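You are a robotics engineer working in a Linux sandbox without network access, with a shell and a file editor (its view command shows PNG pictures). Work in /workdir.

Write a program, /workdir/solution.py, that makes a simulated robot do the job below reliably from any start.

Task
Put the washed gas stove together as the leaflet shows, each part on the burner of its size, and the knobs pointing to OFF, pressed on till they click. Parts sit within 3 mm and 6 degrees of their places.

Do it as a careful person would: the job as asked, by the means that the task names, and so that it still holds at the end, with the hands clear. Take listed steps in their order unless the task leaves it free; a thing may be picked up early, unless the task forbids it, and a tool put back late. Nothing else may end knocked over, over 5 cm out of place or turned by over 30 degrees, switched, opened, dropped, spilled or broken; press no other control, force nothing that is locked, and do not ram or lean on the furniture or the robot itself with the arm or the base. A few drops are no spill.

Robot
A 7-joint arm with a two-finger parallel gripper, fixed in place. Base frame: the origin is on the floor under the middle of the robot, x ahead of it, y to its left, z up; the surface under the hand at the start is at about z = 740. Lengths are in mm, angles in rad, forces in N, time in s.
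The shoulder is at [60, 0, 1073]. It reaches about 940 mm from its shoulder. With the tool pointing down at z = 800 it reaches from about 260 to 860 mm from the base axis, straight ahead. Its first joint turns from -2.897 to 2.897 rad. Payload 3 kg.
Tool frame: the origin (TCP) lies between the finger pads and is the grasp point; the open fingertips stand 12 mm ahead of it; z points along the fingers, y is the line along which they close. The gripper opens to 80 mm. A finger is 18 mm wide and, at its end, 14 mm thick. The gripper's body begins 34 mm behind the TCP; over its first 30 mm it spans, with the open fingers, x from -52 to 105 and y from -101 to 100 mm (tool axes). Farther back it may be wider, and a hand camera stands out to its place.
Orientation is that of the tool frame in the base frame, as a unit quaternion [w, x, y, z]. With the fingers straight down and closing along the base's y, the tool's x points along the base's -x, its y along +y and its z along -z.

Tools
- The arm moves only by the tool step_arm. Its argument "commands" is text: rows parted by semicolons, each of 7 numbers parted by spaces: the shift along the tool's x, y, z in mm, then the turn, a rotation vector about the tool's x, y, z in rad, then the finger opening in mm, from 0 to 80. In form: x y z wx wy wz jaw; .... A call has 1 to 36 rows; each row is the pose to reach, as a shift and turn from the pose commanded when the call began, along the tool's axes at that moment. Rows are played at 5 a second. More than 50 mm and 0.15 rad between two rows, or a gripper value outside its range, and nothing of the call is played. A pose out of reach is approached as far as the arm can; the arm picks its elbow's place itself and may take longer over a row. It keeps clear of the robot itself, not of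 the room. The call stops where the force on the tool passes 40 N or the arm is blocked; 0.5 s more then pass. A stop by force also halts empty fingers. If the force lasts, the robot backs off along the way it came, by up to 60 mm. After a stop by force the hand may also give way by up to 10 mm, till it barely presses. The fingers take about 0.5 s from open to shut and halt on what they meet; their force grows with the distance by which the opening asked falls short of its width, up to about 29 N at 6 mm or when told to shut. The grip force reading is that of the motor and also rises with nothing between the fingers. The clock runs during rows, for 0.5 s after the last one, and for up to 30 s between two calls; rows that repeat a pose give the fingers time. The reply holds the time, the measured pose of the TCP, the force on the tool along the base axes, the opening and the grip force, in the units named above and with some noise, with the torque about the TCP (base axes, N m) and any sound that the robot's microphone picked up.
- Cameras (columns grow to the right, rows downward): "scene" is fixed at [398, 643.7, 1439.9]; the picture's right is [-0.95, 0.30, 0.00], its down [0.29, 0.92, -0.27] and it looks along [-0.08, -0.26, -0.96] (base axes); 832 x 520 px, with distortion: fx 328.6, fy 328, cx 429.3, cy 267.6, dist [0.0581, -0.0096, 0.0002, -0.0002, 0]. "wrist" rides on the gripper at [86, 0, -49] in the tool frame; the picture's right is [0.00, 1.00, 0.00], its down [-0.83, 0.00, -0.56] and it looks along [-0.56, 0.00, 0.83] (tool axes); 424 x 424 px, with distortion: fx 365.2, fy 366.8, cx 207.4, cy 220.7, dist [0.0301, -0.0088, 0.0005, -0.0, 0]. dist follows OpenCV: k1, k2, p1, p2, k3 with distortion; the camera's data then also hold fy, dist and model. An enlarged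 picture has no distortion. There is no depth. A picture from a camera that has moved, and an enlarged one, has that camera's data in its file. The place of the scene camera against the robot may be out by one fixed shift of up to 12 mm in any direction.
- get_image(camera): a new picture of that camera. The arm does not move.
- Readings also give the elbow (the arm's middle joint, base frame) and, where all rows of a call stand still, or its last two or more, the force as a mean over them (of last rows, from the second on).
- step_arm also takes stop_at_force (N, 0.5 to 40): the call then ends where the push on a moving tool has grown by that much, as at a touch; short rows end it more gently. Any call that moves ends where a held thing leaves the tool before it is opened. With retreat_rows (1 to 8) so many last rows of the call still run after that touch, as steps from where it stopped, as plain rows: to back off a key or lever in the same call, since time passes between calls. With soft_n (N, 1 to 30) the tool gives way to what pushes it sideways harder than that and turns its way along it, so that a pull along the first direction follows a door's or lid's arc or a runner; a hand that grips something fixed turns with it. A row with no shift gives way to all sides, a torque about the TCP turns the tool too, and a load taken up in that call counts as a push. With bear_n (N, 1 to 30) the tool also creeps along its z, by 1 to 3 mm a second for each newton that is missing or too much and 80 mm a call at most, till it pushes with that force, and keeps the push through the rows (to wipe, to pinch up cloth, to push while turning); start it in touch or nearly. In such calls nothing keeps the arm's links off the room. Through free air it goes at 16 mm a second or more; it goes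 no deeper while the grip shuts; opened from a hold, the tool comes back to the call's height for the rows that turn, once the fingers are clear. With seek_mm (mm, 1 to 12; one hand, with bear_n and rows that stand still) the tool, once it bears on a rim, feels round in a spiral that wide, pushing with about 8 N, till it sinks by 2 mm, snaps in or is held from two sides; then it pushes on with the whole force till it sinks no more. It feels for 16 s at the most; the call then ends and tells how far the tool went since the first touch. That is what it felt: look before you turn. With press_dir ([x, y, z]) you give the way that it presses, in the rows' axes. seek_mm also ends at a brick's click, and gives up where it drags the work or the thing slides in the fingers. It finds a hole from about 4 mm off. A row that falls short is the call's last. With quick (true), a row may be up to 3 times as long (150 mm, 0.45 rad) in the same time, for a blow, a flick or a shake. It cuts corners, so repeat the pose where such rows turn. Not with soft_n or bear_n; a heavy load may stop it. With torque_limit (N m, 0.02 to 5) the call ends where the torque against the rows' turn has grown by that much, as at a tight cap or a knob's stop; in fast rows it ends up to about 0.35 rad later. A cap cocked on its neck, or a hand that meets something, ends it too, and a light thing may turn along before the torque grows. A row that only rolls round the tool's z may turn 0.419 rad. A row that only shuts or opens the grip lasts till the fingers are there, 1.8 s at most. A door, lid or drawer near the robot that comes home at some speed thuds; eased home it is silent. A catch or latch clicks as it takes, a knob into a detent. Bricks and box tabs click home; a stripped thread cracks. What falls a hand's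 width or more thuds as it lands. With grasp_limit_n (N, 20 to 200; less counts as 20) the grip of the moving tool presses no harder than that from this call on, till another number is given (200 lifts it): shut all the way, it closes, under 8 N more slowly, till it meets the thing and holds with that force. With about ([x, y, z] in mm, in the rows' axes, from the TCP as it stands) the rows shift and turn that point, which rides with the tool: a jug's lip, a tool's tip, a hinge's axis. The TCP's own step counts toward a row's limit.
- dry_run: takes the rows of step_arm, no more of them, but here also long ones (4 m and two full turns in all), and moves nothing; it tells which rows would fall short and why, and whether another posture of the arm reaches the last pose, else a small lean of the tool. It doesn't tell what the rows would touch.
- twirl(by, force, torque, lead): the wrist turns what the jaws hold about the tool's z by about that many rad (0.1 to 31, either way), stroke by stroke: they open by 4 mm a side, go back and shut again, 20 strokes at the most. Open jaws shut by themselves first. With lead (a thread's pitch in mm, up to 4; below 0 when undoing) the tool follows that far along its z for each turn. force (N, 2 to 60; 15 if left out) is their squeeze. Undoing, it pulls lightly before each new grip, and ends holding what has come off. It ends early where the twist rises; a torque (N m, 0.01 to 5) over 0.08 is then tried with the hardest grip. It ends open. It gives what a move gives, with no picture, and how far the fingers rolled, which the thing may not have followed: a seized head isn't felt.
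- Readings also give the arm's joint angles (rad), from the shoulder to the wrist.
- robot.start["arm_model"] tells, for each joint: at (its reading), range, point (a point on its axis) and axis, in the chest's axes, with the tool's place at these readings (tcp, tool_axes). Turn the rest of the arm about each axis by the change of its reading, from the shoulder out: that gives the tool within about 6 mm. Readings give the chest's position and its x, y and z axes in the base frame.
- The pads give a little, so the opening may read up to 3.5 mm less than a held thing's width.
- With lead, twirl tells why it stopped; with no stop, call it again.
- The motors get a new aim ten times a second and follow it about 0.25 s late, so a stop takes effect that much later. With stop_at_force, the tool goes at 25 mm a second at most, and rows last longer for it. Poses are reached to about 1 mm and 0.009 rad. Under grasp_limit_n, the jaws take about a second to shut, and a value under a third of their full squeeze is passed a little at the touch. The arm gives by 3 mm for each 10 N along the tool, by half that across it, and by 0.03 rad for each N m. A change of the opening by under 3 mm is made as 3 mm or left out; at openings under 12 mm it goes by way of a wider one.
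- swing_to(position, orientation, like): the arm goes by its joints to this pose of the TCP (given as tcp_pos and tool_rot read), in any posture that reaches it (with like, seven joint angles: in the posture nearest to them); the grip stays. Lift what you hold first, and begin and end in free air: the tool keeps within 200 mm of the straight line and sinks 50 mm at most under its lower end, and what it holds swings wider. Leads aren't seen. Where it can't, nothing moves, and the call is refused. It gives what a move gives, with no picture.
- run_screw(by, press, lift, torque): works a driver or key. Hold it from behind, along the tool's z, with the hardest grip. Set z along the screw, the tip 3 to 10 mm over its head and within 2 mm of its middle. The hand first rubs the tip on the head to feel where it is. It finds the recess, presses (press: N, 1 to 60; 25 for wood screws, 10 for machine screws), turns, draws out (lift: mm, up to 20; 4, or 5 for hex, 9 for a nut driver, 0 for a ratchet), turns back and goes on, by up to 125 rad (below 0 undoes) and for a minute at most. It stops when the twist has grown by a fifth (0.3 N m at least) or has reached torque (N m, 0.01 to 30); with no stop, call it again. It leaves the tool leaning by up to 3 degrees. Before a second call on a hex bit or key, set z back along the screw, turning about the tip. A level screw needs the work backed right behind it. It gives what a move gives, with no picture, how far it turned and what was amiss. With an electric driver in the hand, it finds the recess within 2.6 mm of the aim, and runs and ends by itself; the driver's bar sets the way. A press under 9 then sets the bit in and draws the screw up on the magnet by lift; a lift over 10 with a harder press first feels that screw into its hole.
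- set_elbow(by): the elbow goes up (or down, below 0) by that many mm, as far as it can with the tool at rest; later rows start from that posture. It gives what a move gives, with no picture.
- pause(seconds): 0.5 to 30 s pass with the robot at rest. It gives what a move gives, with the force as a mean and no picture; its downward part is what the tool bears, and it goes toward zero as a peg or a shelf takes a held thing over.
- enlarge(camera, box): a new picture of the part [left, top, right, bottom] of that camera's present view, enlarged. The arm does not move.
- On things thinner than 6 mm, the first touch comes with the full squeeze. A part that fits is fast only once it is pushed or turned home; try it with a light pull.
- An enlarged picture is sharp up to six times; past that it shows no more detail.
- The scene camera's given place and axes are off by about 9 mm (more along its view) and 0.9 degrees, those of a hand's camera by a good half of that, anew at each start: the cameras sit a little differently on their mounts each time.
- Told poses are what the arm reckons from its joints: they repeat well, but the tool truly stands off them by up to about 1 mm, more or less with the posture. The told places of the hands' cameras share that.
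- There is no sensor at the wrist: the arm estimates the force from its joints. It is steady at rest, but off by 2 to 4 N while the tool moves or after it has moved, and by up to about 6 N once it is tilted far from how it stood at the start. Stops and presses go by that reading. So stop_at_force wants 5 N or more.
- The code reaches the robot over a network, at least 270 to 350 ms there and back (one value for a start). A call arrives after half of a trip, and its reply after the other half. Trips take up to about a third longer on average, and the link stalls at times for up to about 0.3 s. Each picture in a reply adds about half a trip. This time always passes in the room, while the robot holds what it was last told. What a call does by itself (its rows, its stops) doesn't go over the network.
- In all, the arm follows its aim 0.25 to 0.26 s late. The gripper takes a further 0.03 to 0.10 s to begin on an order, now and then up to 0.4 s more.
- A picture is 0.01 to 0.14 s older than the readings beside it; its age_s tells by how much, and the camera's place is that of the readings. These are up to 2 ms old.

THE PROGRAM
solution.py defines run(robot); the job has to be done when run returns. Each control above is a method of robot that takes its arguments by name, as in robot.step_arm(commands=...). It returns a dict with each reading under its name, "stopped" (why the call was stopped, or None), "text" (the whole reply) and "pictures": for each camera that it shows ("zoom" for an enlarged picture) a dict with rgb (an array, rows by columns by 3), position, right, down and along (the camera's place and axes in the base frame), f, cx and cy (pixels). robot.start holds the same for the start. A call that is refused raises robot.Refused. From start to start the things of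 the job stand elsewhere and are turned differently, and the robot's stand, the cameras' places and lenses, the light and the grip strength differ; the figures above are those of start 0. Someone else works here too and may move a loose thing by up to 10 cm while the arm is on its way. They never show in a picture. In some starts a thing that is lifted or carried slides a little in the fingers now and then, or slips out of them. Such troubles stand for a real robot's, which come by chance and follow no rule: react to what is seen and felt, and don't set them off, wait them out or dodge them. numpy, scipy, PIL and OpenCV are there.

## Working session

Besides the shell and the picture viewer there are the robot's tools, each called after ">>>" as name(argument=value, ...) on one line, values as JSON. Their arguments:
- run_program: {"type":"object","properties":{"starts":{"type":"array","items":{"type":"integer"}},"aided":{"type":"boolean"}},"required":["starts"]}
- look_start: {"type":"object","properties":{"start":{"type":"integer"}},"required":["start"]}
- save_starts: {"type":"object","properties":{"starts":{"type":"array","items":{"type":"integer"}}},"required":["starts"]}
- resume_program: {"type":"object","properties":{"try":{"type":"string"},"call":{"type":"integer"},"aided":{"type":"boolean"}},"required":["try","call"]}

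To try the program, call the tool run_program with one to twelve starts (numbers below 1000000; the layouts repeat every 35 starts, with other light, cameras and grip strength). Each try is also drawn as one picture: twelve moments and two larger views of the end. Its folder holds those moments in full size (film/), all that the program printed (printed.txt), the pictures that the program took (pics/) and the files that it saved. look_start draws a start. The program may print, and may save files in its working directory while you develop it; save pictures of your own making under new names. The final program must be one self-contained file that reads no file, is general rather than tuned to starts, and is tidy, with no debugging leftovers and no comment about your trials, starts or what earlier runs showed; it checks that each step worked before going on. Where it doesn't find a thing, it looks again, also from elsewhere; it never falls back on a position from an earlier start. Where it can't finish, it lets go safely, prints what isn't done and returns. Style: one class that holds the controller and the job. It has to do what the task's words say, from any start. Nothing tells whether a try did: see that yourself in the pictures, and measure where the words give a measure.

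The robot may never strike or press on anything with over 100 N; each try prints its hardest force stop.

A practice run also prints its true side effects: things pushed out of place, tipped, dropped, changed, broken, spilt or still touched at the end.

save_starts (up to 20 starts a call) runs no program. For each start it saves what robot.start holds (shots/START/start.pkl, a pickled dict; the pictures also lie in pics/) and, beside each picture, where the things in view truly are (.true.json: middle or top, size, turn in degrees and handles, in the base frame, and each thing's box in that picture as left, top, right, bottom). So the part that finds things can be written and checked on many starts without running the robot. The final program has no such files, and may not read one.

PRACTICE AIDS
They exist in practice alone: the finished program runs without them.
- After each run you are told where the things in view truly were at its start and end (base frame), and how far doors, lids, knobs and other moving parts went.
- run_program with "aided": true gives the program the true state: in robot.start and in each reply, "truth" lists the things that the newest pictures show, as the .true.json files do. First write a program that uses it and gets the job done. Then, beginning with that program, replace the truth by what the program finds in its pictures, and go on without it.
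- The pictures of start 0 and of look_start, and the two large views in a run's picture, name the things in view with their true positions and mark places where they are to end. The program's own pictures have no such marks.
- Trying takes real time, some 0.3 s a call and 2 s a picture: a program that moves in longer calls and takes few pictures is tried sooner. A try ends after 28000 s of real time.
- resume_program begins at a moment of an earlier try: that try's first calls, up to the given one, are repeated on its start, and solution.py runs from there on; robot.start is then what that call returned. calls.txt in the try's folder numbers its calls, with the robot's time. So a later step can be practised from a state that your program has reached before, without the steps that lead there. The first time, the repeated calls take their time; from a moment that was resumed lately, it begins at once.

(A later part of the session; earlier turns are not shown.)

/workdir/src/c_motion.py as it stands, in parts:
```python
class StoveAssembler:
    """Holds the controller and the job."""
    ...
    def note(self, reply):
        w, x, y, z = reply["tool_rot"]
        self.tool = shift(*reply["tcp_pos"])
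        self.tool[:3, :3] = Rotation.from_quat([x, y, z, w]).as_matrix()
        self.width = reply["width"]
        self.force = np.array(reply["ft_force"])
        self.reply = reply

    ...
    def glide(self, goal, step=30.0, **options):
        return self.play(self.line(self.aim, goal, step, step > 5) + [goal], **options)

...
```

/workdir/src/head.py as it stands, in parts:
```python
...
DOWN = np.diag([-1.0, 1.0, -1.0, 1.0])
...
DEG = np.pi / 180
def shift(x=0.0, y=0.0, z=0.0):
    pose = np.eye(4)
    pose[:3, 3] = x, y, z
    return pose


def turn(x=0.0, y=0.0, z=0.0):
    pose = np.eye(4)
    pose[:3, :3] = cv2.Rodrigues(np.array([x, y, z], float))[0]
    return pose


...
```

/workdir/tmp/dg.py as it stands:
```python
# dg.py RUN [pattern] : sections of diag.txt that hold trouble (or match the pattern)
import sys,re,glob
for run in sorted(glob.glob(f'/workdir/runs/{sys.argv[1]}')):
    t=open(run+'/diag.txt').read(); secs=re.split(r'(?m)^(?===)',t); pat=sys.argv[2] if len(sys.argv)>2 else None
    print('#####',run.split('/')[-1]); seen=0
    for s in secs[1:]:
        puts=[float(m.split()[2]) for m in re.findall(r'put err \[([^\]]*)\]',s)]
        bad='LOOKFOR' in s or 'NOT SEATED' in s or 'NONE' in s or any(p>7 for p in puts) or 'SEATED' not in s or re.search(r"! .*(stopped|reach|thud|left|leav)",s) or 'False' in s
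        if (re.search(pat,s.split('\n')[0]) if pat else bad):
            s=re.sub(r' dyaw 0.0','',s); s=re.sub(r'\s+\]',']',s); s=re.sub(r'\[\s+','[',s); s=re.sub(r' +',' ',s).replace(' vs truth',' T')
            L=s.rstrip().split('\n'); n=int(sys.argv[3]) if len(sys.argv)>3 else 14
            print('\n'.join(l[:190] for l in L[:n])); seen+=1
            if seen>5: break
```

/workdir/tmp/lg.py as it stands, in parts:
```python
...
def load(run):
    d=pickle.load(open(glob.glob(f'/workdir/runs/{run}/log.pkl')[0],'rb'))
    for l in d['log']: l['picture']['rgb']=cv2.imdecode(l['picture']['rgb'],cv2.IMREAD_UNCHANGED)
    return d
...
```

>>> run_program(starts=[1,2,3,4,5,7,8,18], aided=true)

```text
start 1: the program ran to its end; ended at 959 s after 373 calls; force stops 0; side effects: none; picture: runs/018_start1/film.png
truly, at the start (base frame, mm): gas stove middle [434.0, 400.0, 782.0], turned -44.0 degrees; large drip dish middle [839.0, 52.0, 754.0], turned -45.0 degrees; large burner crown middle [223.0, 760.0, 758.0], turned -45.0 degrees; large burner cap middle [732.0, 117.0, 755.0], turned -45.0 degrees; pan support middle [-21.0, 700.0, 775.0], turned -45.0 degrees; small drip dish middle [722.0, -78.0, 754.0], turned -111.0 degrees; small burner crown middle [11.0, 572.0, 758.0], turned 58.0 degrees; small burner cap middle [721.0, 226.0, 755.0], turned -45.0 degrees; pan support middle [156.0, 643.0, 775.0], turned -30.0 degrees; medium drip dish middle [612.0, 53.0, 754.0], turned -45.0 degrees; medium burner crown middle [93.0, 525.0, 758.0], turned -45.0 degrees; medium burner cap middle [658.0, 177.0, 755.0], turned -45.0 degrees; pan support middle [99.0, 820.0, 775.0], turned -15.0 degrees; stove knob middle [279.0, 697.0, 761.0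], turned -45.0 degrees; stove knob middle [776.0, 299.0, 761.0], turned 45.0 degrees; stove knob middle [862.0, 210.0, 761.0], turned 117.0 degrees
truly, at the end (base frame, mm): gas stove middle [434.0, 400.0, 782.0], turned -44.0 degrees; large drip dish middle [330.0, 537.0, 812.0], turned 79.0 degrees; large burner cap middle [330.0, 538.0, 837.0], turned -75.0 degrees; pan support middle [330.0, 537.0, 833.0], turned -135.0 degrees; small drip dish middle [452.0, 419.0, 812.0], turned -120.0 degrees; small burner crown middle [452.0, 419.0, 826.0], turned 28.0 degrees; small burner cap middle [452.0, 419.0, 837.0], turned -89.0 degrees; pan support middle [453.0, 419.0, 833.0], turned -45.0 degrees; medium drip dish middle [574.0, 299.0, 812.0], turned 6.0 degrees; medium burner crown middle [573.0, 299.0, 826.0], turned -83.0 degrees; medium burner cap middle [574.0, 299.0, 837.0], turned -89.0 degrees; pan support middle [573.0, 299.0, 833.0], turned -45.0 degrees; stove knob middle [361.0, 325.0, 823.0], turned -44.0 degrees; stove knob middle [239.0, 444.0, 823.0], turned -44.0 degrees; stove knob middle [482.0, 206.0, 823.0], turned -44.0 degrees; drip dish board middle [742.0, 85.0, 744.0], turned -45.0 degrees
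 The stove is put together. ['moved medium burner crown x1', 'FAIL medium burner crown x1', 'lookfor medium burner crown x1', 'FAIL medium burner crown x1', 'aside x1', 'lookfor knob x1', 'FAIL knob x1', 'aside x2']
calls 373 pics 124 sim 958.6 cpu 61

start 2: the program ran to its end; ended at 1018 s after 392 calls; force stops 0; side effects: none; picture: runs/018_start2/film.png
truly, at the start (base frame, mm): gas stove middle [417.0, 318.0, 782.0], turned -45.0 degrees; large drip dish middle [839.0, -19.0, 754.0], turned -45.0 degrees; large burner crown middle [223.0, 689.0, 758.0], turned -45.0 degrees; large burner cap middle [732.0, 46.0, 755.0], turned -45.0 degrees; pan support middle [-21.0, 629.0, 775.0], turned -45.0 degrees; small drip dish middle [730.0, -129.0, 754.0], turned -45.0 degrees; small burner crown middle [32.0, 485.0, 758.0], turned -126.0 degrees; small burner cap middle [721.0, 156.0, 755.0], turned -45.0 degrees; pan support middle [155.0, 573.0, 775.0], turned -30.0 degrees; medium drip dish middle [612.0, -18.0, 754.0], turned -45.0 degrees; medium burner crown middle [93.0, 454.0, 758.0], turned -45.0 degrees; medium burner cap middle [658.0, 106.0, 755.0], turned -45.0 degrees; pan support middle [99.0, 750.0, 775.0], turned -15.0 degrees; stove knob middle [279.0, 626.0, 761.0], turned -45.0 degrees; stove knob middle [797.0, 94.0, 761.0], turned -68.0 degrees; stove knob middle [843.0, 185.0, 760.0], turned -104.0 degrees
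truly, at the end (base frame, mm): gas stove middle [417.0, 318.0, 782.0], turned -45.0 degrees; large drip dish middle [316.0, 457.0, 812.0], turned -87.0 degrees; large burner crown middle [316.0, 457.0, 826.0], turned -90.0 degrees; large burner cap middle [316.0, 457.0, 837.0], turned -75.0 degrees; pan support middle [436.0, 336.0, 833.0], turned -135.0 degrees; small drip dish middle [436.0, 337.0, 812.0], turned -134.0 degrees; small burner crown middle [436.0, 337.0, 826.0], turned -153.0 degrees; small burner cap middle [436.0, 337.0, 837.0], turned -90.0 degrees; pan support middle [556.0, 216.0, 833.0], turned -135.0 degrees; medium drip dish middle [557.0, 216.0, 812.0], turned -99.0 degrees; medium burner crown middle [557.0, 216.0, 826.0], turned -120.0 degrees; medium burner cap middle [557.0, 216.0, 837.0], turned -42.0 degrees; pan support middle [315.0, 456.0, 833.0], turned 45.0 degrees; stove knob middle [223.0, 365.0, 823.0], turned -45.0 degrees; stove knob middle [464.0, 125.0, 823.0], turned -45.0 degrees; stove knob middle [344.0, 245.0, 823.0], turned -45.0 degrees
 The stove is put together. ['lookfor medium drip dish x1', 'lookfor medium burner cap x1', 'FAIL medium burner cap x1', 'lookfor pan support x1', 'FAIL pan support x1', 'lookfor knob x1', 'FAIL knob x1', 'aside x2', 'catch knob x3']
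calls 392 pics 132 sim 1017.9 cpu 63

start 3: the program ran to its end; ended at 885 s after 339 calls; force stops 0; side effects: none; picture: runs/018_start3/film.png
truly, at the start (base frame, mm): gas stove middle [413.0, 308.0, 782.0], turned -44.0 degrees; large drip dish middle [839.0, -19.0, 754.0], turned -45.0 degrees; large burner crown middle [225.0, 690.0, 758.0], turned -45.0 degrees; large burner cap middle [732.0, 46.0, 755.0], turned -45.0 degrees; pan support middle [-19.0, 629.0, 775.0], turned -45.0 degrees; small drip dish middle [728.0, -144.0, 754.0], turned -62.0 degrees; small burner crown middle [5.0, 479.0, 754.0], turned -8.0 degrees; small burner cap middle [721.0, 156.0, 755.0], turned -45.0 degrees; pan support middle [158.0, 573.0, 775.0], turned -30.0 degrees; medium drip dish middle [612.0, -18.0, 754.0], turned -45.0 degrees; medium burner crown middle [97.0, 454.0, 758.0], turned -45.0 degrees; medium burner cap middle [658.0, 106.0, 755.0], turned -45.0 degrees; pan support middle [101.0, 750.0, 775.0], turned -15.0 degrees; stove knob middle [282.0, 627.0, 761.0], turned -45.0 degrees; stove knob middle [863.0, 144.0, 761.0], turned -7.0 degrees; stove knob middle [788.0, 192.0, 761.0], turned -125.0 degrees
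truly, at the end (base frame, mm): gas stove middle [413.0, 308.0, 782.0], turned -44.0 degrees; large drip dish middle [311.0, 445.0, 812.0], turned -72.0 degrees; large burner crown middle [310.0, 446.0, 826.0], turned -89.0 degrees; large burner cap middle [310.0, 446.0, 837.0], turned -75.0 degrees; pan support middle [310.0, 445.0, 833.0], turned -135.0 degrees; small drip dish middle [431.0, 327.0, 812.0], turned 40.0 degrees; small burner crown middle [431.0, 327.0, 826.0], turned -50.0 degrees; small burner cap middle [431.0, 328.0, 837.0], turned -72.0 degrees; pan support middle [553.0, 207.0, 833.0], turned -134.0 degrees; medium drip dish middle [553.0, 208.0, 812.0], turned -56.0 degrees; medium burner crown middle [553.0, 207.0, 826.0], turned -89.0 degrees; medium burner cap middle [553.0, 208.0, 837.0], turned -89.0 degrees; pan support middle [431.0, 326.0, 833.0], turned 46.0 degrees; stove knob middle [340.0, 234.0, 823.0], turned -45.0 degrees; stove knob middle [462.0, 115.0, 823.0], turned -45.0 degrees; stove knob middle [219.0, 353.0, 823.0], turned -44.0 degrees
 The stove is put together. ['lookfor small burner cap x1', 'FAIL small burner cap x1', 'catch medium burner cap x2', 'catch small burner cap x1', 'aside x1', 'catch knob x1']
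calls 339 pics 114 sim 884.9 cpu 59

start 4: the program ran to its end; ended at 1171 s after 716 calls; force stops 0; side effects: none; picture: runs/018_start4/film.png
truly, at the start (base frame, mm): gas stove middle [417.0, 318.0, 782.0], turned -45.0 degrees; large drip dish middle [839.0, -19.0, 754.0], turned -45.0 degrees; large burner crown middle [219.0, 682.0, 758.0], turned -46.0 degrees; large burner cap middle [732.0, 46.0, 755.0], turned -45.0 degrees; pan support middle [-25.0, 626.0, 775.0], turned -46.0 degrees; small drip dish middle [730.0, -129.0, 754.0], turned -45.0 degrees; small burner crown middle [26.0, 508.0, 758.0], turned -46.0 degrees; small burner cap middle [721.0, 156.0, 755.0], turned -45.0 degrees; pan support middle [150.0, 566.0, 775.0], turned -31.0 degrees; medium drip dish middle [612.0, -18.0, 754.0], turned -45.0 degrees; medium burner crown middle [86.0, 449.0, 758.0], turned -46.0 degrees; medium burner cap middle [647.0, 118.0, 755.0], turned 53.0 degrees; pan support middle [97.0, 744.0, 775.0], turned -16.0 degrees; stove knob middle [275.0, 617.0, 761.0], turned -46.0 degrees; stove knob middle [777.0, 252.0, 759.0], turned -73.0 degrees; stove knob middle [916.0, 100.0, 761.0], turned -104.0 degrees
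truly, at the end (base frame, mm): gas stove middle [417.0, 318.0, 782.0], turned -45.0 degrees; large drip dish middle [779.0, -54.0, 754.0], turned -14.0 degrees; large burner crown middle [219.0, 682.0, 758.0], turned -46.0 degrees; large burner cap middle [732.0, 46.0, 755.0], turned -45.0 degrees; pan support middle [-25.0, 626.0, 775.0], turned -46.0 degrees; small drip dish middle [435.0, 337.0, 812.0], turned 10.0 degrees; small burner crown middle [26.0, 508.0, 758.0], turned -46.0 degrees; small burner cap middle [721.0, 156.0, 755.0], turned -45.0 degrees; pan support middle [150.0, 566.0, 775.0], turned -31.0 degrees; medium drip dish middle [556.0, 216.0, 812.0], turned 4.0 degrees; medium burner crown middle [86.0, 449.0, 758.0], turned -46.0 degrees; medium burner cap middle [647.0, 118.0, 755.0], turned 53.0 degrees; pan support middle [97.0, 744.0, 775.0], turned -16.0 degrees; stove knob middle [275.0, 617.0, 761.0], turned -46.0 degrees; stove knob middle [777.0, 252.0, 759.0], turned -73.0 degrees; stove knob middle [916.0, 100.0, 761.0], turned -104.0 degrees
 Not done: large drip dish, large burner crown, small burner crown, medium burner crown, large burner cap, small burner cap, medium burner cap, pan support, pan support, pan support, knob, knob, knob ['FAIL large drip dish x1', 'lookfor large drip dish x1', 'FAIL large drip dish x5', 'catch large drip dish x1', 'FAIL large drip dish x1']
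calls 716 pics 150 sim 1170.7 cpu 68

start 5: the program ran to its end; ended at 842 s after 335 calls; force stops 1, the hardest at 40 N; side effects: none; picture: runs/018_start5/film.png
truly, at the start (base frame, mm): gas stove middle [417.0, 318.0, 782.0], turned -45.0 degrees; large drip dish middle [832.0, -32.0, 754.0], turned 43.0 degrees; large burner crown middle [230.0, 696.0, 758.0], turned -47.0 degrees; large burner cap middle [732.0, 46.0, 755.0], turned -45.0 degrees; pan support middle [-16.0, 642.0, 775.0], turned -47.0 degrees; small drip dish middle [730.0, -129.0, 754.0], turned -45.0 degrees; small burner crown middle [34.0, 524.0, 758.0], turned -47.0 degrees; small burner cap middle [721.0, 156.0, 755.0], turned -45.0 degrees; pan support middle [160.0, 581.0, 775.0], turned -32.0 degrees; medium drip dish middle [612.0, -18.0, 754.0], turned -45.0 degrees; medium burner crown middle [54.0, 441.0, 755.0], turned -68.0 degrees; medium burner cap middle [658.0, 106.0, 755.0], turned -45.0 degrees; pan support middle [191.0, 829.0, 775.0], turned -134.0 degrees; stove knob middle [276.0, 647.0, 761.0], turned -153.0 degrees; stove knob middle [853.0, 139.0, 761.0], turned -5.0 degrees; stove knob middle [759.0, 197.0, 761.0], turned 45.0 degrees
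truly, at the end (base frame, mm): gas stove middle [417.0, 318.0, 782.0], turned -45.0 degrees; large drip dish middle [315.0, 458.0, 812.0], turned -21.0 degrees; large burner crown middle [315.0, 457.0, 826.0], turned -2.0 degrees; large burner cap middle [315.0, 457.0, 837.0], turned 15.0 degrees; pan support middle [435.0, 337.0, 833.0], turned 45.0 degrees; small drip dish middle [436.0, 337.0, 812.0], turned 3.0 degrees; small burner crown middle [436.0, 337.0, 826.0], turned -122.0 degrees; small burner cap middle [436.0, 337.0, 837.0], turned -90.0 degrees; pan support middle [557.0, 217.0, 833.0], turned -135.0 degrees; medium drip dish middle [556.0, 217.0, 812.0], turned -57.0 degrees; medium burner crown middle [557.0, 217.0, 826.0], turned -118.0 degrees; medium burner cap middle [556.0, 217.0, 837.0], turned -45.0 degrees; pan support middle [315.0, 458.0, 833.0], turned -45.0 degrees; stove knob middle [224.0, 365.0, 823.0], turned -45.0 degrees; stove knob middle [344.0, 245.0, 823.0], turned -45.0 degrees; stove knob middle [464.0, 124.0, 823.0], turned -45.0 degrees
 The stove is put together. ['catch medium drip dish x1', 'catch knob x4', 'aside x1', 'catch knob x1']
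calls 335 pics 112 sim 841.5 cpu 50

start 7: the program ran to its end; ended at 915 s after 343 calls; force stops 0; side effects: none; picture: runs/018_start7/film.png
truly, at the start (base frame, mm): gas stove middle [470.0, -70.0, 782.0], turned -90.0 degrees; large drip dish middle [530.0, -607.0, 754.0], turned -90.0 degrees; large burner crown middle [595.0, 330.0, 758.0], turned -90.0 degrees; large burner cap middle [500.0, -485.0, 755.0], turned -90.0 degrees; pan support middle [380.0, 460.0, 775.0], turned -90.0 degrees; small drip dish middle [348.0, -612.0, 754.0], turned -124.0 degrees; small burner crown middle [335.0, 340.0, 758.0], turned -90.0 degrees; small burner cap middle [570.0, -400.0, 755.0], turned -90.0 degrees; pan support middle [465.0, 295.0, 775.0], turned -75.0 degrees; medium drip dish middle [370.0, -445.0, 754.0], turned -90.0 degrees; medium burner crown middle [337.0, 255.0, 758.0], turned -90.0 degrees; medium burner cap middle [490.0, -390.0, 755.0], turned -90.0 degrees; pan support middle [550.0, 460.0, 775.0], turned -60.0 degrees; stove knob middle [615.0, 234.0, 761.0], turned 161.0 degrees; stove knob middle [678.0, -503.0, 759.0], turned 142.0 degrees; stove knob middle [653.0, -370.0, 761.0], turned 32.0 degrees
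truly, at the end (base frame, mm): gas stove middle [470.0, -70.0, 782.0], turned -90.0 degrees; large drip dish middle [497.0, 100.0, 812.0], turned 51.0 degrees; large burner crown middle [497.0, 99.0, 826.0], turned -60.0 degrees; large burner cap middle [497.0, 100.0, 837.0], turned 18.0 degrees; pan support middle [497.0, 99.0, 833.0], turned 180.0 degrees; small drip dish middle [496.0, -71.0, 812.0], turned 99.0 degrees; pan support middle [496.0, -241.0, 833.0], turned -180.0 degrees; medium drip dish middle [496.0, -241.0, 812.0], turned -88.0 degrees; medium burner crown middle [496.0, -241.0, 826.0], turned -180.0 degrees; medium burner cap middle [496.0, -240.0, 837.0], turned -75.0 degrees; pan support middle [496.0, -71.0, 833.0], turned 0.0 degrees; stove knob middle [366.0, -240.0, 823.0], turned -90.0 degrees; stove knob middle [366.0, -70.0, 823.0], turned -90.0 degrees; stove knob middle [366.0, 100.0, 823.0], turned -90.0 degrees; drip dish board middle [485.0, -515.0, 744.0], turned -90.0 degrees
 The stove is put together. ['lookfor large burner cap x1', 'FAIL large burner cap x1', 'aside x2', 'catch knob x1']
calls 343 pics 115 sim 914.7 cpu 64

start 8: the program ran to its end; ended at 847 s after 313 calls; force stops 0; side effects: none; picture: runs/018_start8/film.png
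truly, at the start (base frame, mm): gas stove middle [411.0, 305.0, 782.0], turned -45.0 degrees; large drip dish middle [839.0, -19.0, 754.0], turned -45.0 degrees; large burner crown middle [223.0, 689.0, 758.0], turned -45.0 degrees; large burner cap middle [732.0, 46.0, 755.0], turned -45.0 degrees; pan support middle [-21.0, 629.0, 775.0], turned -45.0 degrees; small drip dish middle [730.0, -129.0, 754.0], turned -45.0 degrees; small burner crown middle [32.0, 513.0, 758.0], turned -45.0 degrees; small burner cap middle [708.0, 162.0, 755.0], turned 122.0 degrees; pan support middle [156.0, 573.0, 775.0], turned -30.0 degrees; medium drip dish middle [600.0, -6.0, 754.0], turned -150.0 degrees; medium burner crown middle [93.0, 454.0, 758.0], turned -45.0 degrees; medium burner cap middle [658.0, 106.0, 755.0], turned -45.0 degrees; pan support middle [99.0, 750.0, 775.0], turned -15.0 degrees; stove knob middle [279.0, 626.0, 761.0], turned -45.0 degrees; stove knob middle [841.0, 197.0, 758.0], turned 49.0 degrees; stove knob middle [773.0, 136.0, 761.0], turned 169.0 degrees
truly, at the end (base frame, mm): gas stove middle [411.0, 305.0, 782.0], turned -45.0 degrees; large drip dish middle [309.0, 443.0, 812.0], turned -174.0 degrees; large burner crown middle [308.0, 443.0, 826.0], turned -90.0 degrees; large burner cap middle [307.0, 443.0, 837.0], turned -75.0 degrees; pan support middle [429.0, 324.0, 833.0], turned -134.0 degrees; small drip dish middle [430.0, 323.0, 812.0], turned -87.0 degrees; small burner crown middle [429.0, 324.0, 826.0], turned -90.0 degrees; small burner cap middle [429.0, 324.0, 837.0], turned 78.0 degrees; pan support middle [551.0, 204.0, 833.0], turned -135.0 degrees; medium drip dish middle [551.0, 204.0, 812.0], turned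 -127.0 degrees; medium burner crown middle [551.0, 205.0, 826.0], turned -90.0 degrees; medium burner cap middle [551.0, 205.0, 837.0], turned -75.0 degrees; pan support middle [308.0, 444.0, 833.0], turned 46.0 degrees; stove knob middle [338.0, 231.0, 823.0], turned -45.0 degrees; stove knob middle [459.0, 112.0, 823.0], turned -45.0 degrees; stove knob middle [217.0, 350.0, 823.0], turned -45.0 degrees
 The stove is put together. ['aside x1']
calls 313 pics 105 sim 846.6 cpu 55

start 18: the program ran to its end; ended at 815 s after 311 calls; force stops 0; side effects: none; picture: runs/018_start18/film.png
truly, at the start (base frame, mm): gas stove middle [536.0, 293.0, 782.0], turned -45.0 degrees; large drip dish middle [945.0, -54.0, 754.0], turned -45.0 degrees; large burner crown middle [329.0, 654.0, 758.0], turned -45.0 degrees; large burner cap middle [838.0, 11.0, 755.0], turned -45.0 degrees; pan support middle [85.0, 594.0, 775.0], turned -45.0 degrees; small drip dish middle [836.0, -164.0, 754.0], turned -45.0 degrees; small burner crown middle [138.0, 477.0, 758.0], turned -45.0 degrees; small burner cap middle [827.0, 120.0, 755.0], turned -45.0 degrees; pan support middle [262.0, 537.0, 775.0], turned -30.0 degrees; medium drip dish middle [696.0, -73.0, 754.0], turned 106.0 degrees; medium burner crown middle [187.0, 385.0, 758.0], turned 135.0 degrees; medium burner cap middle [764.0, 71.0, 755.0], turned -45.0 degrees; pan support middle [205.0, 714.0, 775.0], turned -15.0 degrees; stove knob middle [385.0, 591.0, 761.0], turned -45.0 degrees; stove knob middle [909.0, 196.0, 758.0], turned -55.0 degrees; stove knob middle [887.0, 74.0, 761.0], turned -60.0 degrees
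truly, at the end (base frame, mm): gas stove middle [536.0, 293.0, 782.0], turned -45.0 degrees; large drip dish middle [434.0, 430.0, 812.0], turned -158.0 degrees; large burner crown middle [433.0, 431.0, 826.0], turned -45.0 degrees; large burner cap middle [434.0, 431.0, 837.0], turned 60.0 degrees; pan support middle [434.0, 432.0, 833.0], turned -134.0 degrees; small drip dish middle [555.0, 312.0, 812.0], turned -93.0 degrees; small burner crown middle [555.0, 312.0, 826.0], turned -105.0 degrees; small burner cap middle [555.0, 312.0, 837.0], turned -89.0 degrees; pan support middle [676.0, 192.0, 833.0], turned -134.0 degrees; medium drip dish middle [676.0, 192.0, 812.0], turned 56.0 degrees; medium burner crown middle [676.0, 192.0, 826.0], turned -14.0 degrees; medium burner cap middle [676.0, 192.0, 837.0], turned -89.0 degrees; pan support middle [555.0, 311.0, 833.0], turned -44.0 degrees; stove knob middle [463.0, 219.0, 823.0], turned -45.0 degrees; stove knob middle [909.0, 196.0, 758.0], turned -55.0 degrees; stove knob middle [342.0, 338.0, 823.0], turned -45.0 degrees
 Not done: knob ['aside x1', 'room knob x1', 'aside x1', 'FAIL knob x1', 'aside x1', 'room knob x1', 'aside x1', 'FAIL knob x1', 'room knob x1', 'aside x1', 'FAIL knob x1', 'room knob x1', 'aside x1', 'FAIL knob x1', 'room knob x1', 'aside x1', 'FAIL knob x1', 'room knob x1', 'aside x1', 'FAIL knob x1', 'room knob x1', 'aside x1', 'FAIL knob x1']
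calls 311 pics 107 sim 814.4 cpu 63
```

```bash
cd /workdir && python tmp/dg.py "018_start4" "large drip" 9 | head -48; grep -n "^   !" runs/018*/diag.txt | grep -v snap | cut -c1-230 | awk -F: '{c[$1]++; if (c[$1]<=4) print}'
```

```text
##### 018_start4
== large drip dish large [537. 34. -58.] call 50
 plan c1.4 lean 9->9 w0 yaw 108->-77
 locate pic 25 q 0.92 moved [0.1 0.3 0.2] T [0.5 -0.1 0.7] tilt 0.2/0
 still pic 26 True q 0.93 
 load pic 27 True w 0.0 q 0.87/0.87 off [-3.2 1. -1.] [-0.3 0.2 0.1] T [0.7 -2.2 2.4] tilt 0.5/1
 ! 59 travel put ['out of reach, approached as far as the arm can: row 28 (row 28: joint 1 at its end (1 is at the shoulder); short by 23.0 mm and 0.07 rad)'] [396. 435. 856.]
 ! 61 travel put ['out of reach, approached as far as the arm can: row 1 (row 1: joint 1 at its end (1 is at the shoulder); short by 8.0 mm and 0.017 rad)'] [396. 435. 856.]
 ! 63 travel put ['out of reach, approached as far as the arm can: row 1 (row 1: joint 1 at its end (1 is at the shoulder); short by 8.0 mm and 0.017 rad)'] [395. 435. 856.]
 load pic 28 True w 0.0 q 0.93/0.93 off [-4.5 1.5 -1.] [-0.2 0.5 0.2] T [-0.8 -0.4 1.7] tilt 0.3/1
== large drip dish large [537. 35. -58.] call 174
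 plan c1.4 lean 9->9 w0 yaw 108->-77
 locate pic 51 q 0.43 moved [-3. -2.9 -12.4] T [36.5 45.8 -12.3] tilt 16.1/0
 LOOKFOR large drip dish pic 52
 found [544. -26. -58.] T [0.5 -0.7 0.3] tilt 0.1/0
 plan c1.4 lean 9->9 w0 yaw 47->-64
 locate pic 53 q 0.87 moved [0. 0.4 0.3] T [0.5 -0.3 0.6] tilt 0.0/0
 still pic 54 True q 0.88 
 load pic 55 True w 0.0 q 0.52/0.95 off [-8.7 1.3 0.] [0.2 0.8 0.1] T [-0.7 -0.8 2.3] tilt 0.9/1
== large drip dish large [544. -24. -58.] call 271
 plan c1.4 lean 9->9 w0 yaw 0->-64
 locate pic 69 q 0.92 moved [-0.1 -0.4 0.3] T [-0. -0.4 0.8] tilt 0.1/0
 still pic 70 True q 0.93 
 load pic 71 True w 0.0 q 0.65/0.94 off [10.5 1.3 0.7] [0.4 0.6 -0.] T [0.2 -0. 1.9] tilt 0.8/1
 ! 280 travel put ['out of reach, approached as far as the arm can: row 27 (row 27: joint 1 at its end (1 is at the shoulder); short by 5.0 mm and 0.0 rad)'] [404. 435. 858.]
 ! 282 travel put ['out of reach, approached as far as the arm can: row 1 (row 1: joint 1 at its end (1 is at the shoulder); short by 6.0 mm and 0.0 rad)'] [404. 434. 857.]
 ! 284 travel put ['out of reach, approached as far as the arm can: row 1 (row 1: joint 1 at its end (1 is at the shoulder); short by 6.0 mm and 0.0 rad)'] [402. 435. 857.]
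 load pic 72 True w 0.0 q 0.93/0.93 off [10.5 1. 0.9] [0.5 0.5 -0.1] T [-0.2 0.3 1.4] tilt 0.2/1
== large drip dish large [545. -25. -58.] call 365
 plan c1.4 lean 9->9 w0 yaw 47->-64
 locate pic 85 q 0.88 moved [0.1 0.5 0.1] T [-0.1 -0.1 0.4] tilt 0.1/0
 still pic 86 True q 0.88 
 load pic 87 True w 0.0 q 0.60/0.93 off [-10.5 1.3 0.3] [0.8 -0. 0.] T [0.5 -0.4 1.4] tilt 0.8/1
 ! 374 travel put ['out of reach, approached as far as the arm can: row 28 (row 28: joint 1 at its end (1 is at the shoulder); short by 28.0 mm and 0.035 rad)'] [375. 434. 857.]
 ! 376 travel put ['out of reach, approached as far as the arm can: row 1 (row 1: joint 1 at its end (1 is at the shoulder); short by 8.0 mm and 0.0 rad)'] [375. 434. 857.]
 ! 378 travel put ['out of reach, approached as far as the arm can: row 1 (row 1: joint 1 at its end (1 is at the shoulder); short by 8.0 mm and 0.0 rad)'] [375. 434. 857.]
 load pic 88 True w 0.0 q 0.90/0.90 off [-9.1 1.4 2.7] [-0.6 2. 0.] T [-1.1 0. 1.9] tilt 2.6/3
== large drip dish large [519. -33. -58.] call 429
 plan c1.4 lean 9->9 w0 yaw -15->-77
 locate pic 101 q 0.91 moved [-0. 0.1 0.4] T [0.3 -0.2 0.7] tilt 0.2/0
 still pic 102 True q 0.91 
 load pic 103 True w 2.4 q 0.96/0.96 off [-1.1 -0.6 0.1] [0.4 0.3 0.2] T [0. -0.2 2.] tilt 0.3/0
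 ! 438 travel put ['out of reach, approached as far as the arm can: row 27 (row 27: joint 1 at its end (1 is at the shoulder); short by 27.0 mm and 0.0 rad)'] [404. 435. 857.]
 ! 440 travel put ['out of reach, approached as far as the arm can: row 1 (row 1: joint 1 at its end (1 is at the shoulder); short by 8.0 mm and 0.0 rad)'] [404. 435. 857.]
 ! 442 travel put ['out of reach, approached as far as the arm can: row 1 (row 1: joint 1 at its end (1 is at the shoulder); short by 8.0 mm and 0.0 rad)'] [404. 435. 857.]
 load pic 104 True w 2.4 q 0.86/0.86 off [-0.5 -0.1 0.5] [0.6 0.3 0.2] T [-0.9 -0.2 1.5] tilt 0.6/1
== large drip dish large [520. -34. -58.] call 521
 plan c1.4 lean 9->9 w0 yaw 165->116
runs/018_start1/diag.txt:61:   ! 140 take install ['stopped in row 13: the held thing left the tool; the commanded pose is now the measured one'] [ 54. 584. 800.]
runs/018_start1/diag.txt:141:   ! 263 travel put ['heard: thud', 'stopped in row 15: the held thing left the tool; the commanded pose is now the measured one'] [670. 274. 904.]
runs/018_start2/diag.txt:92:   ! 185 travel put ['stopped in row 4: the held thing left the tool; the commanded pose is now the measured one'] [657. 107. 847.]
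runs/018_start2/diag.txt:131:   ! 245 travel put ['stopped in row 5: the held thing left the tool; the commanded pose is now the measured one'] [196. 584. 906.]
runs/018_start2/diag.txt:150:   ! 275 travel put ['heard: thud', 'stopped in row 11: the held thing left the tool; the commanded pose is now the measured one'] [714. 134. 903.]
runs/018_start3/diag.txt:78:   ! 159 travel put ['stopped in row 3: the held thing left the tool; the commanded pose is now the measured one'] [720. 155. 842.]
runs/018_start4/diag.txt:8:   ! 59 travel put ['out of reach, approached as far as the arm can: row 28 (row 28: joint 1 at its end (1 is at the shoulder); short by 23.0 mm and 0.07 rad)'] [396. 435. 856.]
runs/018_start4/diag.txt:9:   ! 61 travel put ['out of reach, approached as far as the arm can: row 1 (row 1: joint 1 at its end (1 is at the shoulder); short by 8.0 mm and 0.017 rad)'] [396. 435. 856.]
runs/018_start4/diag.txt:10:   ! 63 travel put ['out of reach, approached as far as the arm can: row 1 (row 1: joint 1 at its end (1 is at the shoulder); short by 8.0 mm and 0.017 rad)'] [395. 435. 856.]
runs/018_start4/diag.txt:12:   ! 66 travel put ['out of reach, approached as far as the arm can: row 1 (row 1: joint 1 at its end (1 is at the shoulder); short by 8.0 mm and 0.017 rad)'] [396. 435. 856.]
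runs/018_start5/diag.txt:131:   ! 247 glide glide ['stopped in row 7: the force on the tool passed its limit at 40 N (the readings are from after the stop); the commanded pose is now the measured one'] [225. 366. 849.]
runs/018_start7/diag.txt:67:   ! 145 take install ['stopped in row 9: the held thing left the tool; the commanded pose is now the measured one'] [ 498. -485.  781.]
```

```bash
cd /workdir/tmp && python - <<'EOF'
import pickle,glob,numpy as np
np.set_printoptions(suppress=True,precision=2,linewidth=200)
d=pickle.load(open('/workdir/runs/018_start4/log.pkl','rb')); last=None
for m in d['moves']:
    if m[0]>60: break
    q=np.array(m[2])
    if last is None or np.abs(q-last).max()>0.25: print(m[0],m[1][:3,3].round(),'az %.2f'%np.arctan2(m[1][1,3],m[1][0,3]-60),q,np.round(m[3])); last=q
for r in sorted(glob.glob('/workdir/runs/01[578]*')):
    d=pickle.load(open(r+'/log.pkl','rb')); Q=np.array([m[2] for m in d['moves']]); E=np.array([m[3] for m in d['moves']])
    print(r[-12:],'q1',Q[:,0].min(),Q[:,0].max(),'q3',Q[:,2].min(),Q[:,2].max(),'q5',Q[:,4].min(),Q[:,4].max(),'q7',Q[:,6].min(),Q[:,6].max(),'elbow z min',E[:,2].min(), 'q3 med %.2f'%np.median(np.abs(Q[:,2])))
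EOF
grep -c set_elbow /workdir/runs/01[78]*/calls.txt
```

```text
0 [ 159.  383. 1021.] az 1.32 [ 1.29 -0.4   0.03  2.62  0.01  0.92  1.31] [  45.  -45. 1396.]
1 [ 405.   93. 1046.] az 0.26 [ 0.94 -0.51 -0.63  2.51 -0.26  1.31  0.25] [  44. -105. 1382.]
3 [ 326.  240. 1047.] az 0.73 [ 1.2  -0.44 -0.43  2.51 -0.17  1.3   0.16] [  68.  -76. 1391.]
5 [ 411.  -74. 1047.] az -0.21 [ 0.66 -0.58 -0.79  2.5  -0.36  1.35  0.34] [  -3. -123. 1369.]
7 [ 338. -225. 1047.] az -0.68 [ 0.34 -0.69 -0.92  2.49 -0.47  1.4   0.45] [ -71. -117. 1348.]
9 [ 187.  334. 1047.] az 1.21 [ 1.47 -0.42 -0.25  2.52 -0.09  1.28  0.09] [  75.  -57. 1394.]
13 [211. 333. 952.] az 1.14 [ 1.19 -0.36 -0.05  2.8  -0.02  0.71  1.44] [  51.  -33. 1398.]
15 [371. 199. 960.] az 0.57 [ 1.01 -0.31 -0.51  2.65  0.03  0.94  0.74] [  79.  -45. 1396.]
17 [360. 177. 922.] az 0.53 [ 1.05 -0.38 -0.59  2.86 -0.36  0.64 -0.02] [  72.  -70. 1392.]
19 [259. 335. 923.] az 1.03 [ 1.42 -0.04 -0.32  2.49 -0.2   1.05 -0.31] [  96.   62. 1392.]
21 [368. 203. 989.] az 0.58 [ 1.31 -0.57 -0.75  2.73 -0.49  0.91 -1.39] [  83. -131. 1371.]
23 [317. 256. 881.] az 0.78 [ 1.51 -0.21 -0.8   2.84 -0.34  0.47 -1.33] [ 119.  -12. 1394.]
25 [417. 206. 977.] az 0.52 [ 1.48 -0.54 -0.99  2.67 -0.7   0.79 -2.4 ] [ 117. -129. 1367.]
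27 [341. 312. 963.] az 0.84 [ 1.8  -0.32 -1.01  2.55 -0.21  0.87 -2.12] [ 141.  -39. 1387.]
29 [203. 388. 864.] az 1.22 [ 1.71  0.03 -0.48  2.68  0.04  0.43 -0.03] [  87.   87. 1387.]
31 [450. 139. 864.] az 0.34 [ 1.31  0.06 -0.94  2.68  0.12  0.44 -0.08] [ 142.   46. 1386.]
33 [ 573.  -64. 1036.] az -0.12 [ 1.06  0.16 -1.19  2.05  0.01  1.24 -0.59] [ 166.   33. 1380.]
35 [ 702.  -41. 1036.] az -0.06 [ 0.62  0.7  -0.96  1.42  0.5   1.56 -0.3 ] [ 294.   84. 1285.]
37 [ 773.   62. 1027.] az 0.09 [ 0.6   0.82 -0.82  1.16  0.51  1.49 -0.53] [ 317.  102. 1246.]
39 [ 674.  221. 1037.] az 0.35 [ 0.95  0.69 -0.89  1.37  0.53  1.58 -0.01] [ 253.  159. 1283.]
41 [ 512.  417. 1036.] az 0.74 [ 1.37  0.5  -0.77  1.59  0.3   1.44 -0.2 ] [ 157.  187. 1322.]
43 [ 302.  574. 1037.] az 1.17 [ 1.68  0.47 -0.59  1.56  0.17  1.42 -0.4 ] [  85.  208. 1324.]
45 [ 149.  685. 1038.] az 1.44 [ 1.74  0.73 -0.51  1.12  0.37  1.61  0.12] [  56.  267. 1261.]
47 [  55.  574. 1036.] az 1.58 [ 1.99  0.28 -0.45  1.78  0.11  1.35 -0.08] [  29.  159. 1357.]
49 [  50.  457. 1037.] az 1.59 [ 1.99 -0.13 -0.43  2.26  0.08  1.2   0.52] [  78.   45. 1396.]
51 [770. -39. 835.] az -0.05 [ 2.36 -1.01 -2.26  1.6  -0.94  0.83 -1.42] [ 315. -162. 1197.]
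59 [396. 435. 856.] az 0.91 [ 2.86 -1.58 -1.57  2.01 -1.56  1.74  1.69] [ 386.   -9. 1072.]
/015_start16 q1 -0.04 1.948 q3 -1.025 0.787 q5 -0.794 0.981 q7 -2.934 1.353 elbow z min 1135.0 q3 med 0.27
s/017_start0 q1 0.361 2.227 q3 -1.349 0.037 q5 -0.494 1.187 q7 -3.318 1.429 elbow z min 1121.9 q3 med 0.57
/017_start10 q1 -0.375 1.759 q3 -0.532 0.819 q5 -0.386 0.721 q7 -2.855 1.253 elbow z min 1145.8 q3 med 0.26
/017_start19 q1 0.286 2.218 q3 -1.318 0.213 q5 -0.717 1.141 q7 -2.66 1.426 elbow z min 1128.0 q3 med 0.26
s/017_start6 q1 -0.159 1.532 q3 -0.602 0.482 q5 -1.314 0.773 q7 -3.074 1.236 elbow z min 1049.9 q3 med 0.21
s/018_start1 q1 -0.262 1.536 q3 -0.625 0.929 q5 -1.009 0.641 q7 -2.88 1.639 elbow z min 1108.1 q3 med 0.29
/018_start18 q1 -0.637 1.019 q3 -0.058 0.717 q5 -0.887 0.223 q7 -2.875 1.248 elbow z min 1084.1 q3 med 0.37
s/018_start2 q1 -1.161 1.515 q3 -0.679 1.293 q5 -1.155 0.728 q7 -2.726 1.267 elbow z min 1130.8 q3 med 0.28
s/018_start3 q1 0.127 2.079 q3 -1.215 0.387 q5 -0.766 1.007 q7 -3.091 1.452 elbow z min 1113.9 q3 med 0.34
s/018_start4 q1 0.344 2.864 q3 -2.74 0.026 q5 -1.651 0.534 q7 -2.498 2.021 elbow z min 1063.0 q3 med 1.59
s/018_start5 q1 0.122 2.012 q3 -0.908 0.059 q5 -0.59 0.829 q7 -3.161 1.391 elbow z min 1088.1 q3 med 0.41
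s/018_start7 q1 -2.695 1.105 q3 -1.103 2.484 q5 -1.36 0.948 q7 -3.185 0.998 elbow z min 1127.9 q3 med 0.42
s/018_start8 q1 -0.435 1.712 q3 -0.754 0.754 q5 -0.506 0.824 q7 -2.988 1.365 elbow z min 1118.9 q3 med 0.33
/workdir/runs/017_start0/calls.txt:0
/workdir/runs/017_start10/calls.txt:0
/workdir/runs/017_start19/calls.txt:0
/workdir/runs/017_start6/calls.txt:0
/workdir/runs/018_start1/calls.txt:0
/workdir/runs/018_start18/calls.txt:0
/workdir/runs/018_start2/calls.txt:0
/workdir/runs/018_start3/calls.txt:0
/workdir/runs/018_start4/calls.txt:204
/workdir/runs/018_start5/calls.txt:0
/workdir/runs/018_start7/calls.txt:0
/workdir/runs/018_start8/calls.txt:0
```

```bash
cd /workdir && cat src/head.py src/c_motion.py src/c_stove.py src/c_shapes.py src/c_find.py src/c_job.py > solution.py && cat >> solution.py <<'EOF'

def run(robot):
    import pickle
    np.set_printoptions(suppress=True, precision=2, linewidth=200)
    st = dict(robot.start); st.update(robot.get_image(camera='wrist'))
    class R:
        start = st
        def __getattr__(s, n): return getattr(robot, n)
    a = StoveAssembler(R())
    def show(t):
        r = a.reply; print(t, 't%.1f' % r['t'], a.tool[:3, 3].round(), 'az %.2f' % np.arctan2(a.tool[1, 3], a.tool[0, 3] - 60), np.array(r['joint angles']), np.round(r['elbow']), [l[:110] for l in r['text'].split('\n')[7:] if not l.startswith(('joint', 'elbow', 'chest', 'gripper', 'width'))])
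    def swing(like, t):
        try:
            a.note(robot.swing_to(position=list(a.reply['tcp_pos']), orientation=list(a.reply['tool_rot']), like=[float(v) for v in like])); a.aim = a.tool.copy(); show(t)
        except robot.Refused as e: print(t, 'refused', e)
    def nominal():
        q = np.array(a.reply['joint angles']); az = np.arctan2(a.tool[1, 3], a.tool[0, 3] - 60)
        return [az, q[1] * np.cos(q[2]), 0, q[3], 0, q[5], q[6]]
    def go(x, y, z, yaw):
        a.glide(shift(x, y, z) @ turn(z=np.arctan2(y, x - 60) + yaw * DEG) @ DOWN, 42); show('go')
    show('start')
    a.note(robot.set_elbow(by=150)); show('elbow')
    swing(nominal(), 'swing')
    go(770, -39, 1000, 108)
    a.note(robot.set_elbow(by=150)); show('elbow')
    swing(nominal(), 'swing')
    go(50, 400, 1000, -60)
    a.note(robot.set_elbow(by=150)); show('elbow')
    go(420, -100, 1000, 150)
    a.note(robot.set_elbow(by=150)); show('elbow')
    swing(nominal(), 'swing')
    go(650, -100, 1000, 0)
    q = a.reply['joint angles']; swing([2.3, -abs(q[1]), -2.4, q[3], 0, q[5], q[6]], 'flip')
    swing(nominal(), 'unflip')
EOF
```

```text
(no output)
```

>>> resume_program(try="018_start4", call=49)

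```text
start 4: the program ran to its end; ended at 139 s after 14 calls; force stops 0; side effects: none; picture: runs/019_start4/film.png
truly, at the start (base frame, mm): gas stove middle [417.0, 318.0, 782.0], turned -45.0 degrees; large drip dish middle [839.0, -19.0, 754.0], turned -45.0 degrees; large burner crown middle [219.0, 682.0, 758.0], turned -46.0 degrees; large burner cap middle [732.0, 46.0, 755.0], turned -45.0 degrees; pan support middle [-25.0, 626.0, 775.0], turned -46.0 degrees; small drip dish middle [730.0, -129.0, 754.0], turned -45.0 degrees; small burner crown middle [26.0, 508.0, 758.0], turned -46.0 degrees; small burner cap middle [721.0, 156.0, 755.0], turned -45.0 degrees; pan support middle [150.0, 566.0, 775.0], turned -31.0 degrees; medium drip dish middle [612.0, -18.0, 754.0], turned -45.0 degrees; medium burner crown middle [86.0, 449.0, 758.0], turned -46.0 degrees; medium burner cap middle [647.0, 118.0, 755.0], turned 53.0 degrees; pan support middle [97.0, 744.0, 775.0], turned -16.0 degrees; stove knob middle [275.0, 617.0, 761.0], turned -46.0 degrees; stove knob middle [777.0, 252.0, 759.0], turned -73.0 degrees; stove knob middle [916.0, 100.0, 761.0], turned -104.0 degrees
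truly, at the end (base frame, mm): gas stove middle [417.0, 318.0, 782.0], turned -45.0 degrees; large drip dish middle [839.0, -19.0, 754.0], turned -45.0 degrees; large burner crown middle [219.0, 682.0, 758.0], turned -46.0 degrees; large burner cap middle [732.0, 46.0, 755.0], turned -45.0 degrees; pan support middle [-25.0, 626.0, 775.0], turned -46.0 degrees; small drip dish middle [730.0, -129.0, 754.0], turned -45.0 degrees; small burner crown middle [26.0, 508.0, 758.0], turned -46.0 degrees; small burner cap middle [721.0, 156.0, 755.0], turned -45.0 degrees; pan support middle [150.0, 566.0, 775.0], turned -31.0 degrees; medium drip dish middle [612.0, -18.0, 754.0], turned -45.0 degrees; medium burner crown middle [86.0, 449.0, 758.0], turned -46.0 degrees; medium burner cap middle [647.0, 118.0, 755.0], turned 53.0 degrees; pan support middle [97.0, 744.0, 775.0], turned -16.0 degrees; stove knob middle [275.0, 617.0, 761.0], turned -46.0 degrees; stove knob middle [777.0, 252.0, 759.0], turned -73.0 degrees; stove knob middle [916.0, 100.0, 761.0], turned -104.0 degrees
start t93.7 [  50.  457. 1037.] az 1.59 [ 1.99 -0.13 -0.43  2.26  0.08  1.2   0.52] [  78.   45. 1396.] []
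elbow t95.4 [  50.  457. 1037.] az 1.59 [ 1.99 -0.13 -0.43  2.26  0.08  1.2   0.52] [  78.   45. 1396.] ['out of reach, approached as far as the arm can: row 1']
swing t97.2 [  50.  456. 1037.] az 1.59 [ 1.61 -0.12 -0.06  2.26  0.13  1.21  0.48] [  63.   46. 1396.] []
go t102.9 [ 771.  -38. 1001.] az -0.05 [ 0.48  0.7  -0.73  1.41  0.48  1.21 -2.13] [ 308.   67. 1275.] []
elbow t104.5 [ 771.  -38. 1001.] az -0.05 [ 0.26  0.61 -0.41  1.43  0.25  1.16 -2.02] [ 303.   30. 1289.] ['out of reach, approached as far as the arm can: row 1']
swing t106.1 [ 771.  -38. 1001.] az -0.05 [-0.05  0.57 -0.01  1.43  0.    1.14 -1.88] [ 300.  -12. 1294.] []
go t111.8 [  50.  400. 1000.] az 1.60 [ 0.63 -0.59  0.96  2.61  0.58  0.98  0.61] [ -89.  -25. 1363.] []
elbow t113.7 [  51.  400. 1000.] az 1.59 [ 1.37 -0.36  0.23  2.64  0.11  0.85  0.96] [  34.  -32. 1397.] ['out of reach, approached as far as the arm can: row 1']
go t118.6 [ 420. -100. 1000.] az -0.27 [ 0.78 -0.82 -1.03  2.66 -0.76  1.13 -2.03] [ -34. -193. 1319.] []
elbow t120.8 [ 420. -100. 1000.] az -0.27 [-0.05 -0.45 -0.23  2.71 -0.12  0.87 -2.52] [  -5.  -15. 1393.] ['out of reach, approached as far as the arm can: row 1']
swing t122.0 [ 420. -100. 1000.] az -0.27 [-0.2  -0.44 -0.07  2.71 -0.04  0.87 -2.59] [  -0.    6. 1394.] []
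go t128.2 [ 650. -100. 1000.] az -0.17 [-0.23  0.22  0.07  1.97 -0.02  0.95  0.02] [ 207.  -29. 1363.] []
flip t133.3 [ 650. -100. 1000.] az -0.17 [ 2.23 -0.3  -2.35  1.97 -0.26  0.97  0.18] [ 199.  -83. 1357.] []
unflip t138.4 [ 651. -100. 1000.] az -0.17 [-0.29  0.22  0.13  1.97 -0.03  0.94  0.02] [ 206.  -33. 1363.] []
```

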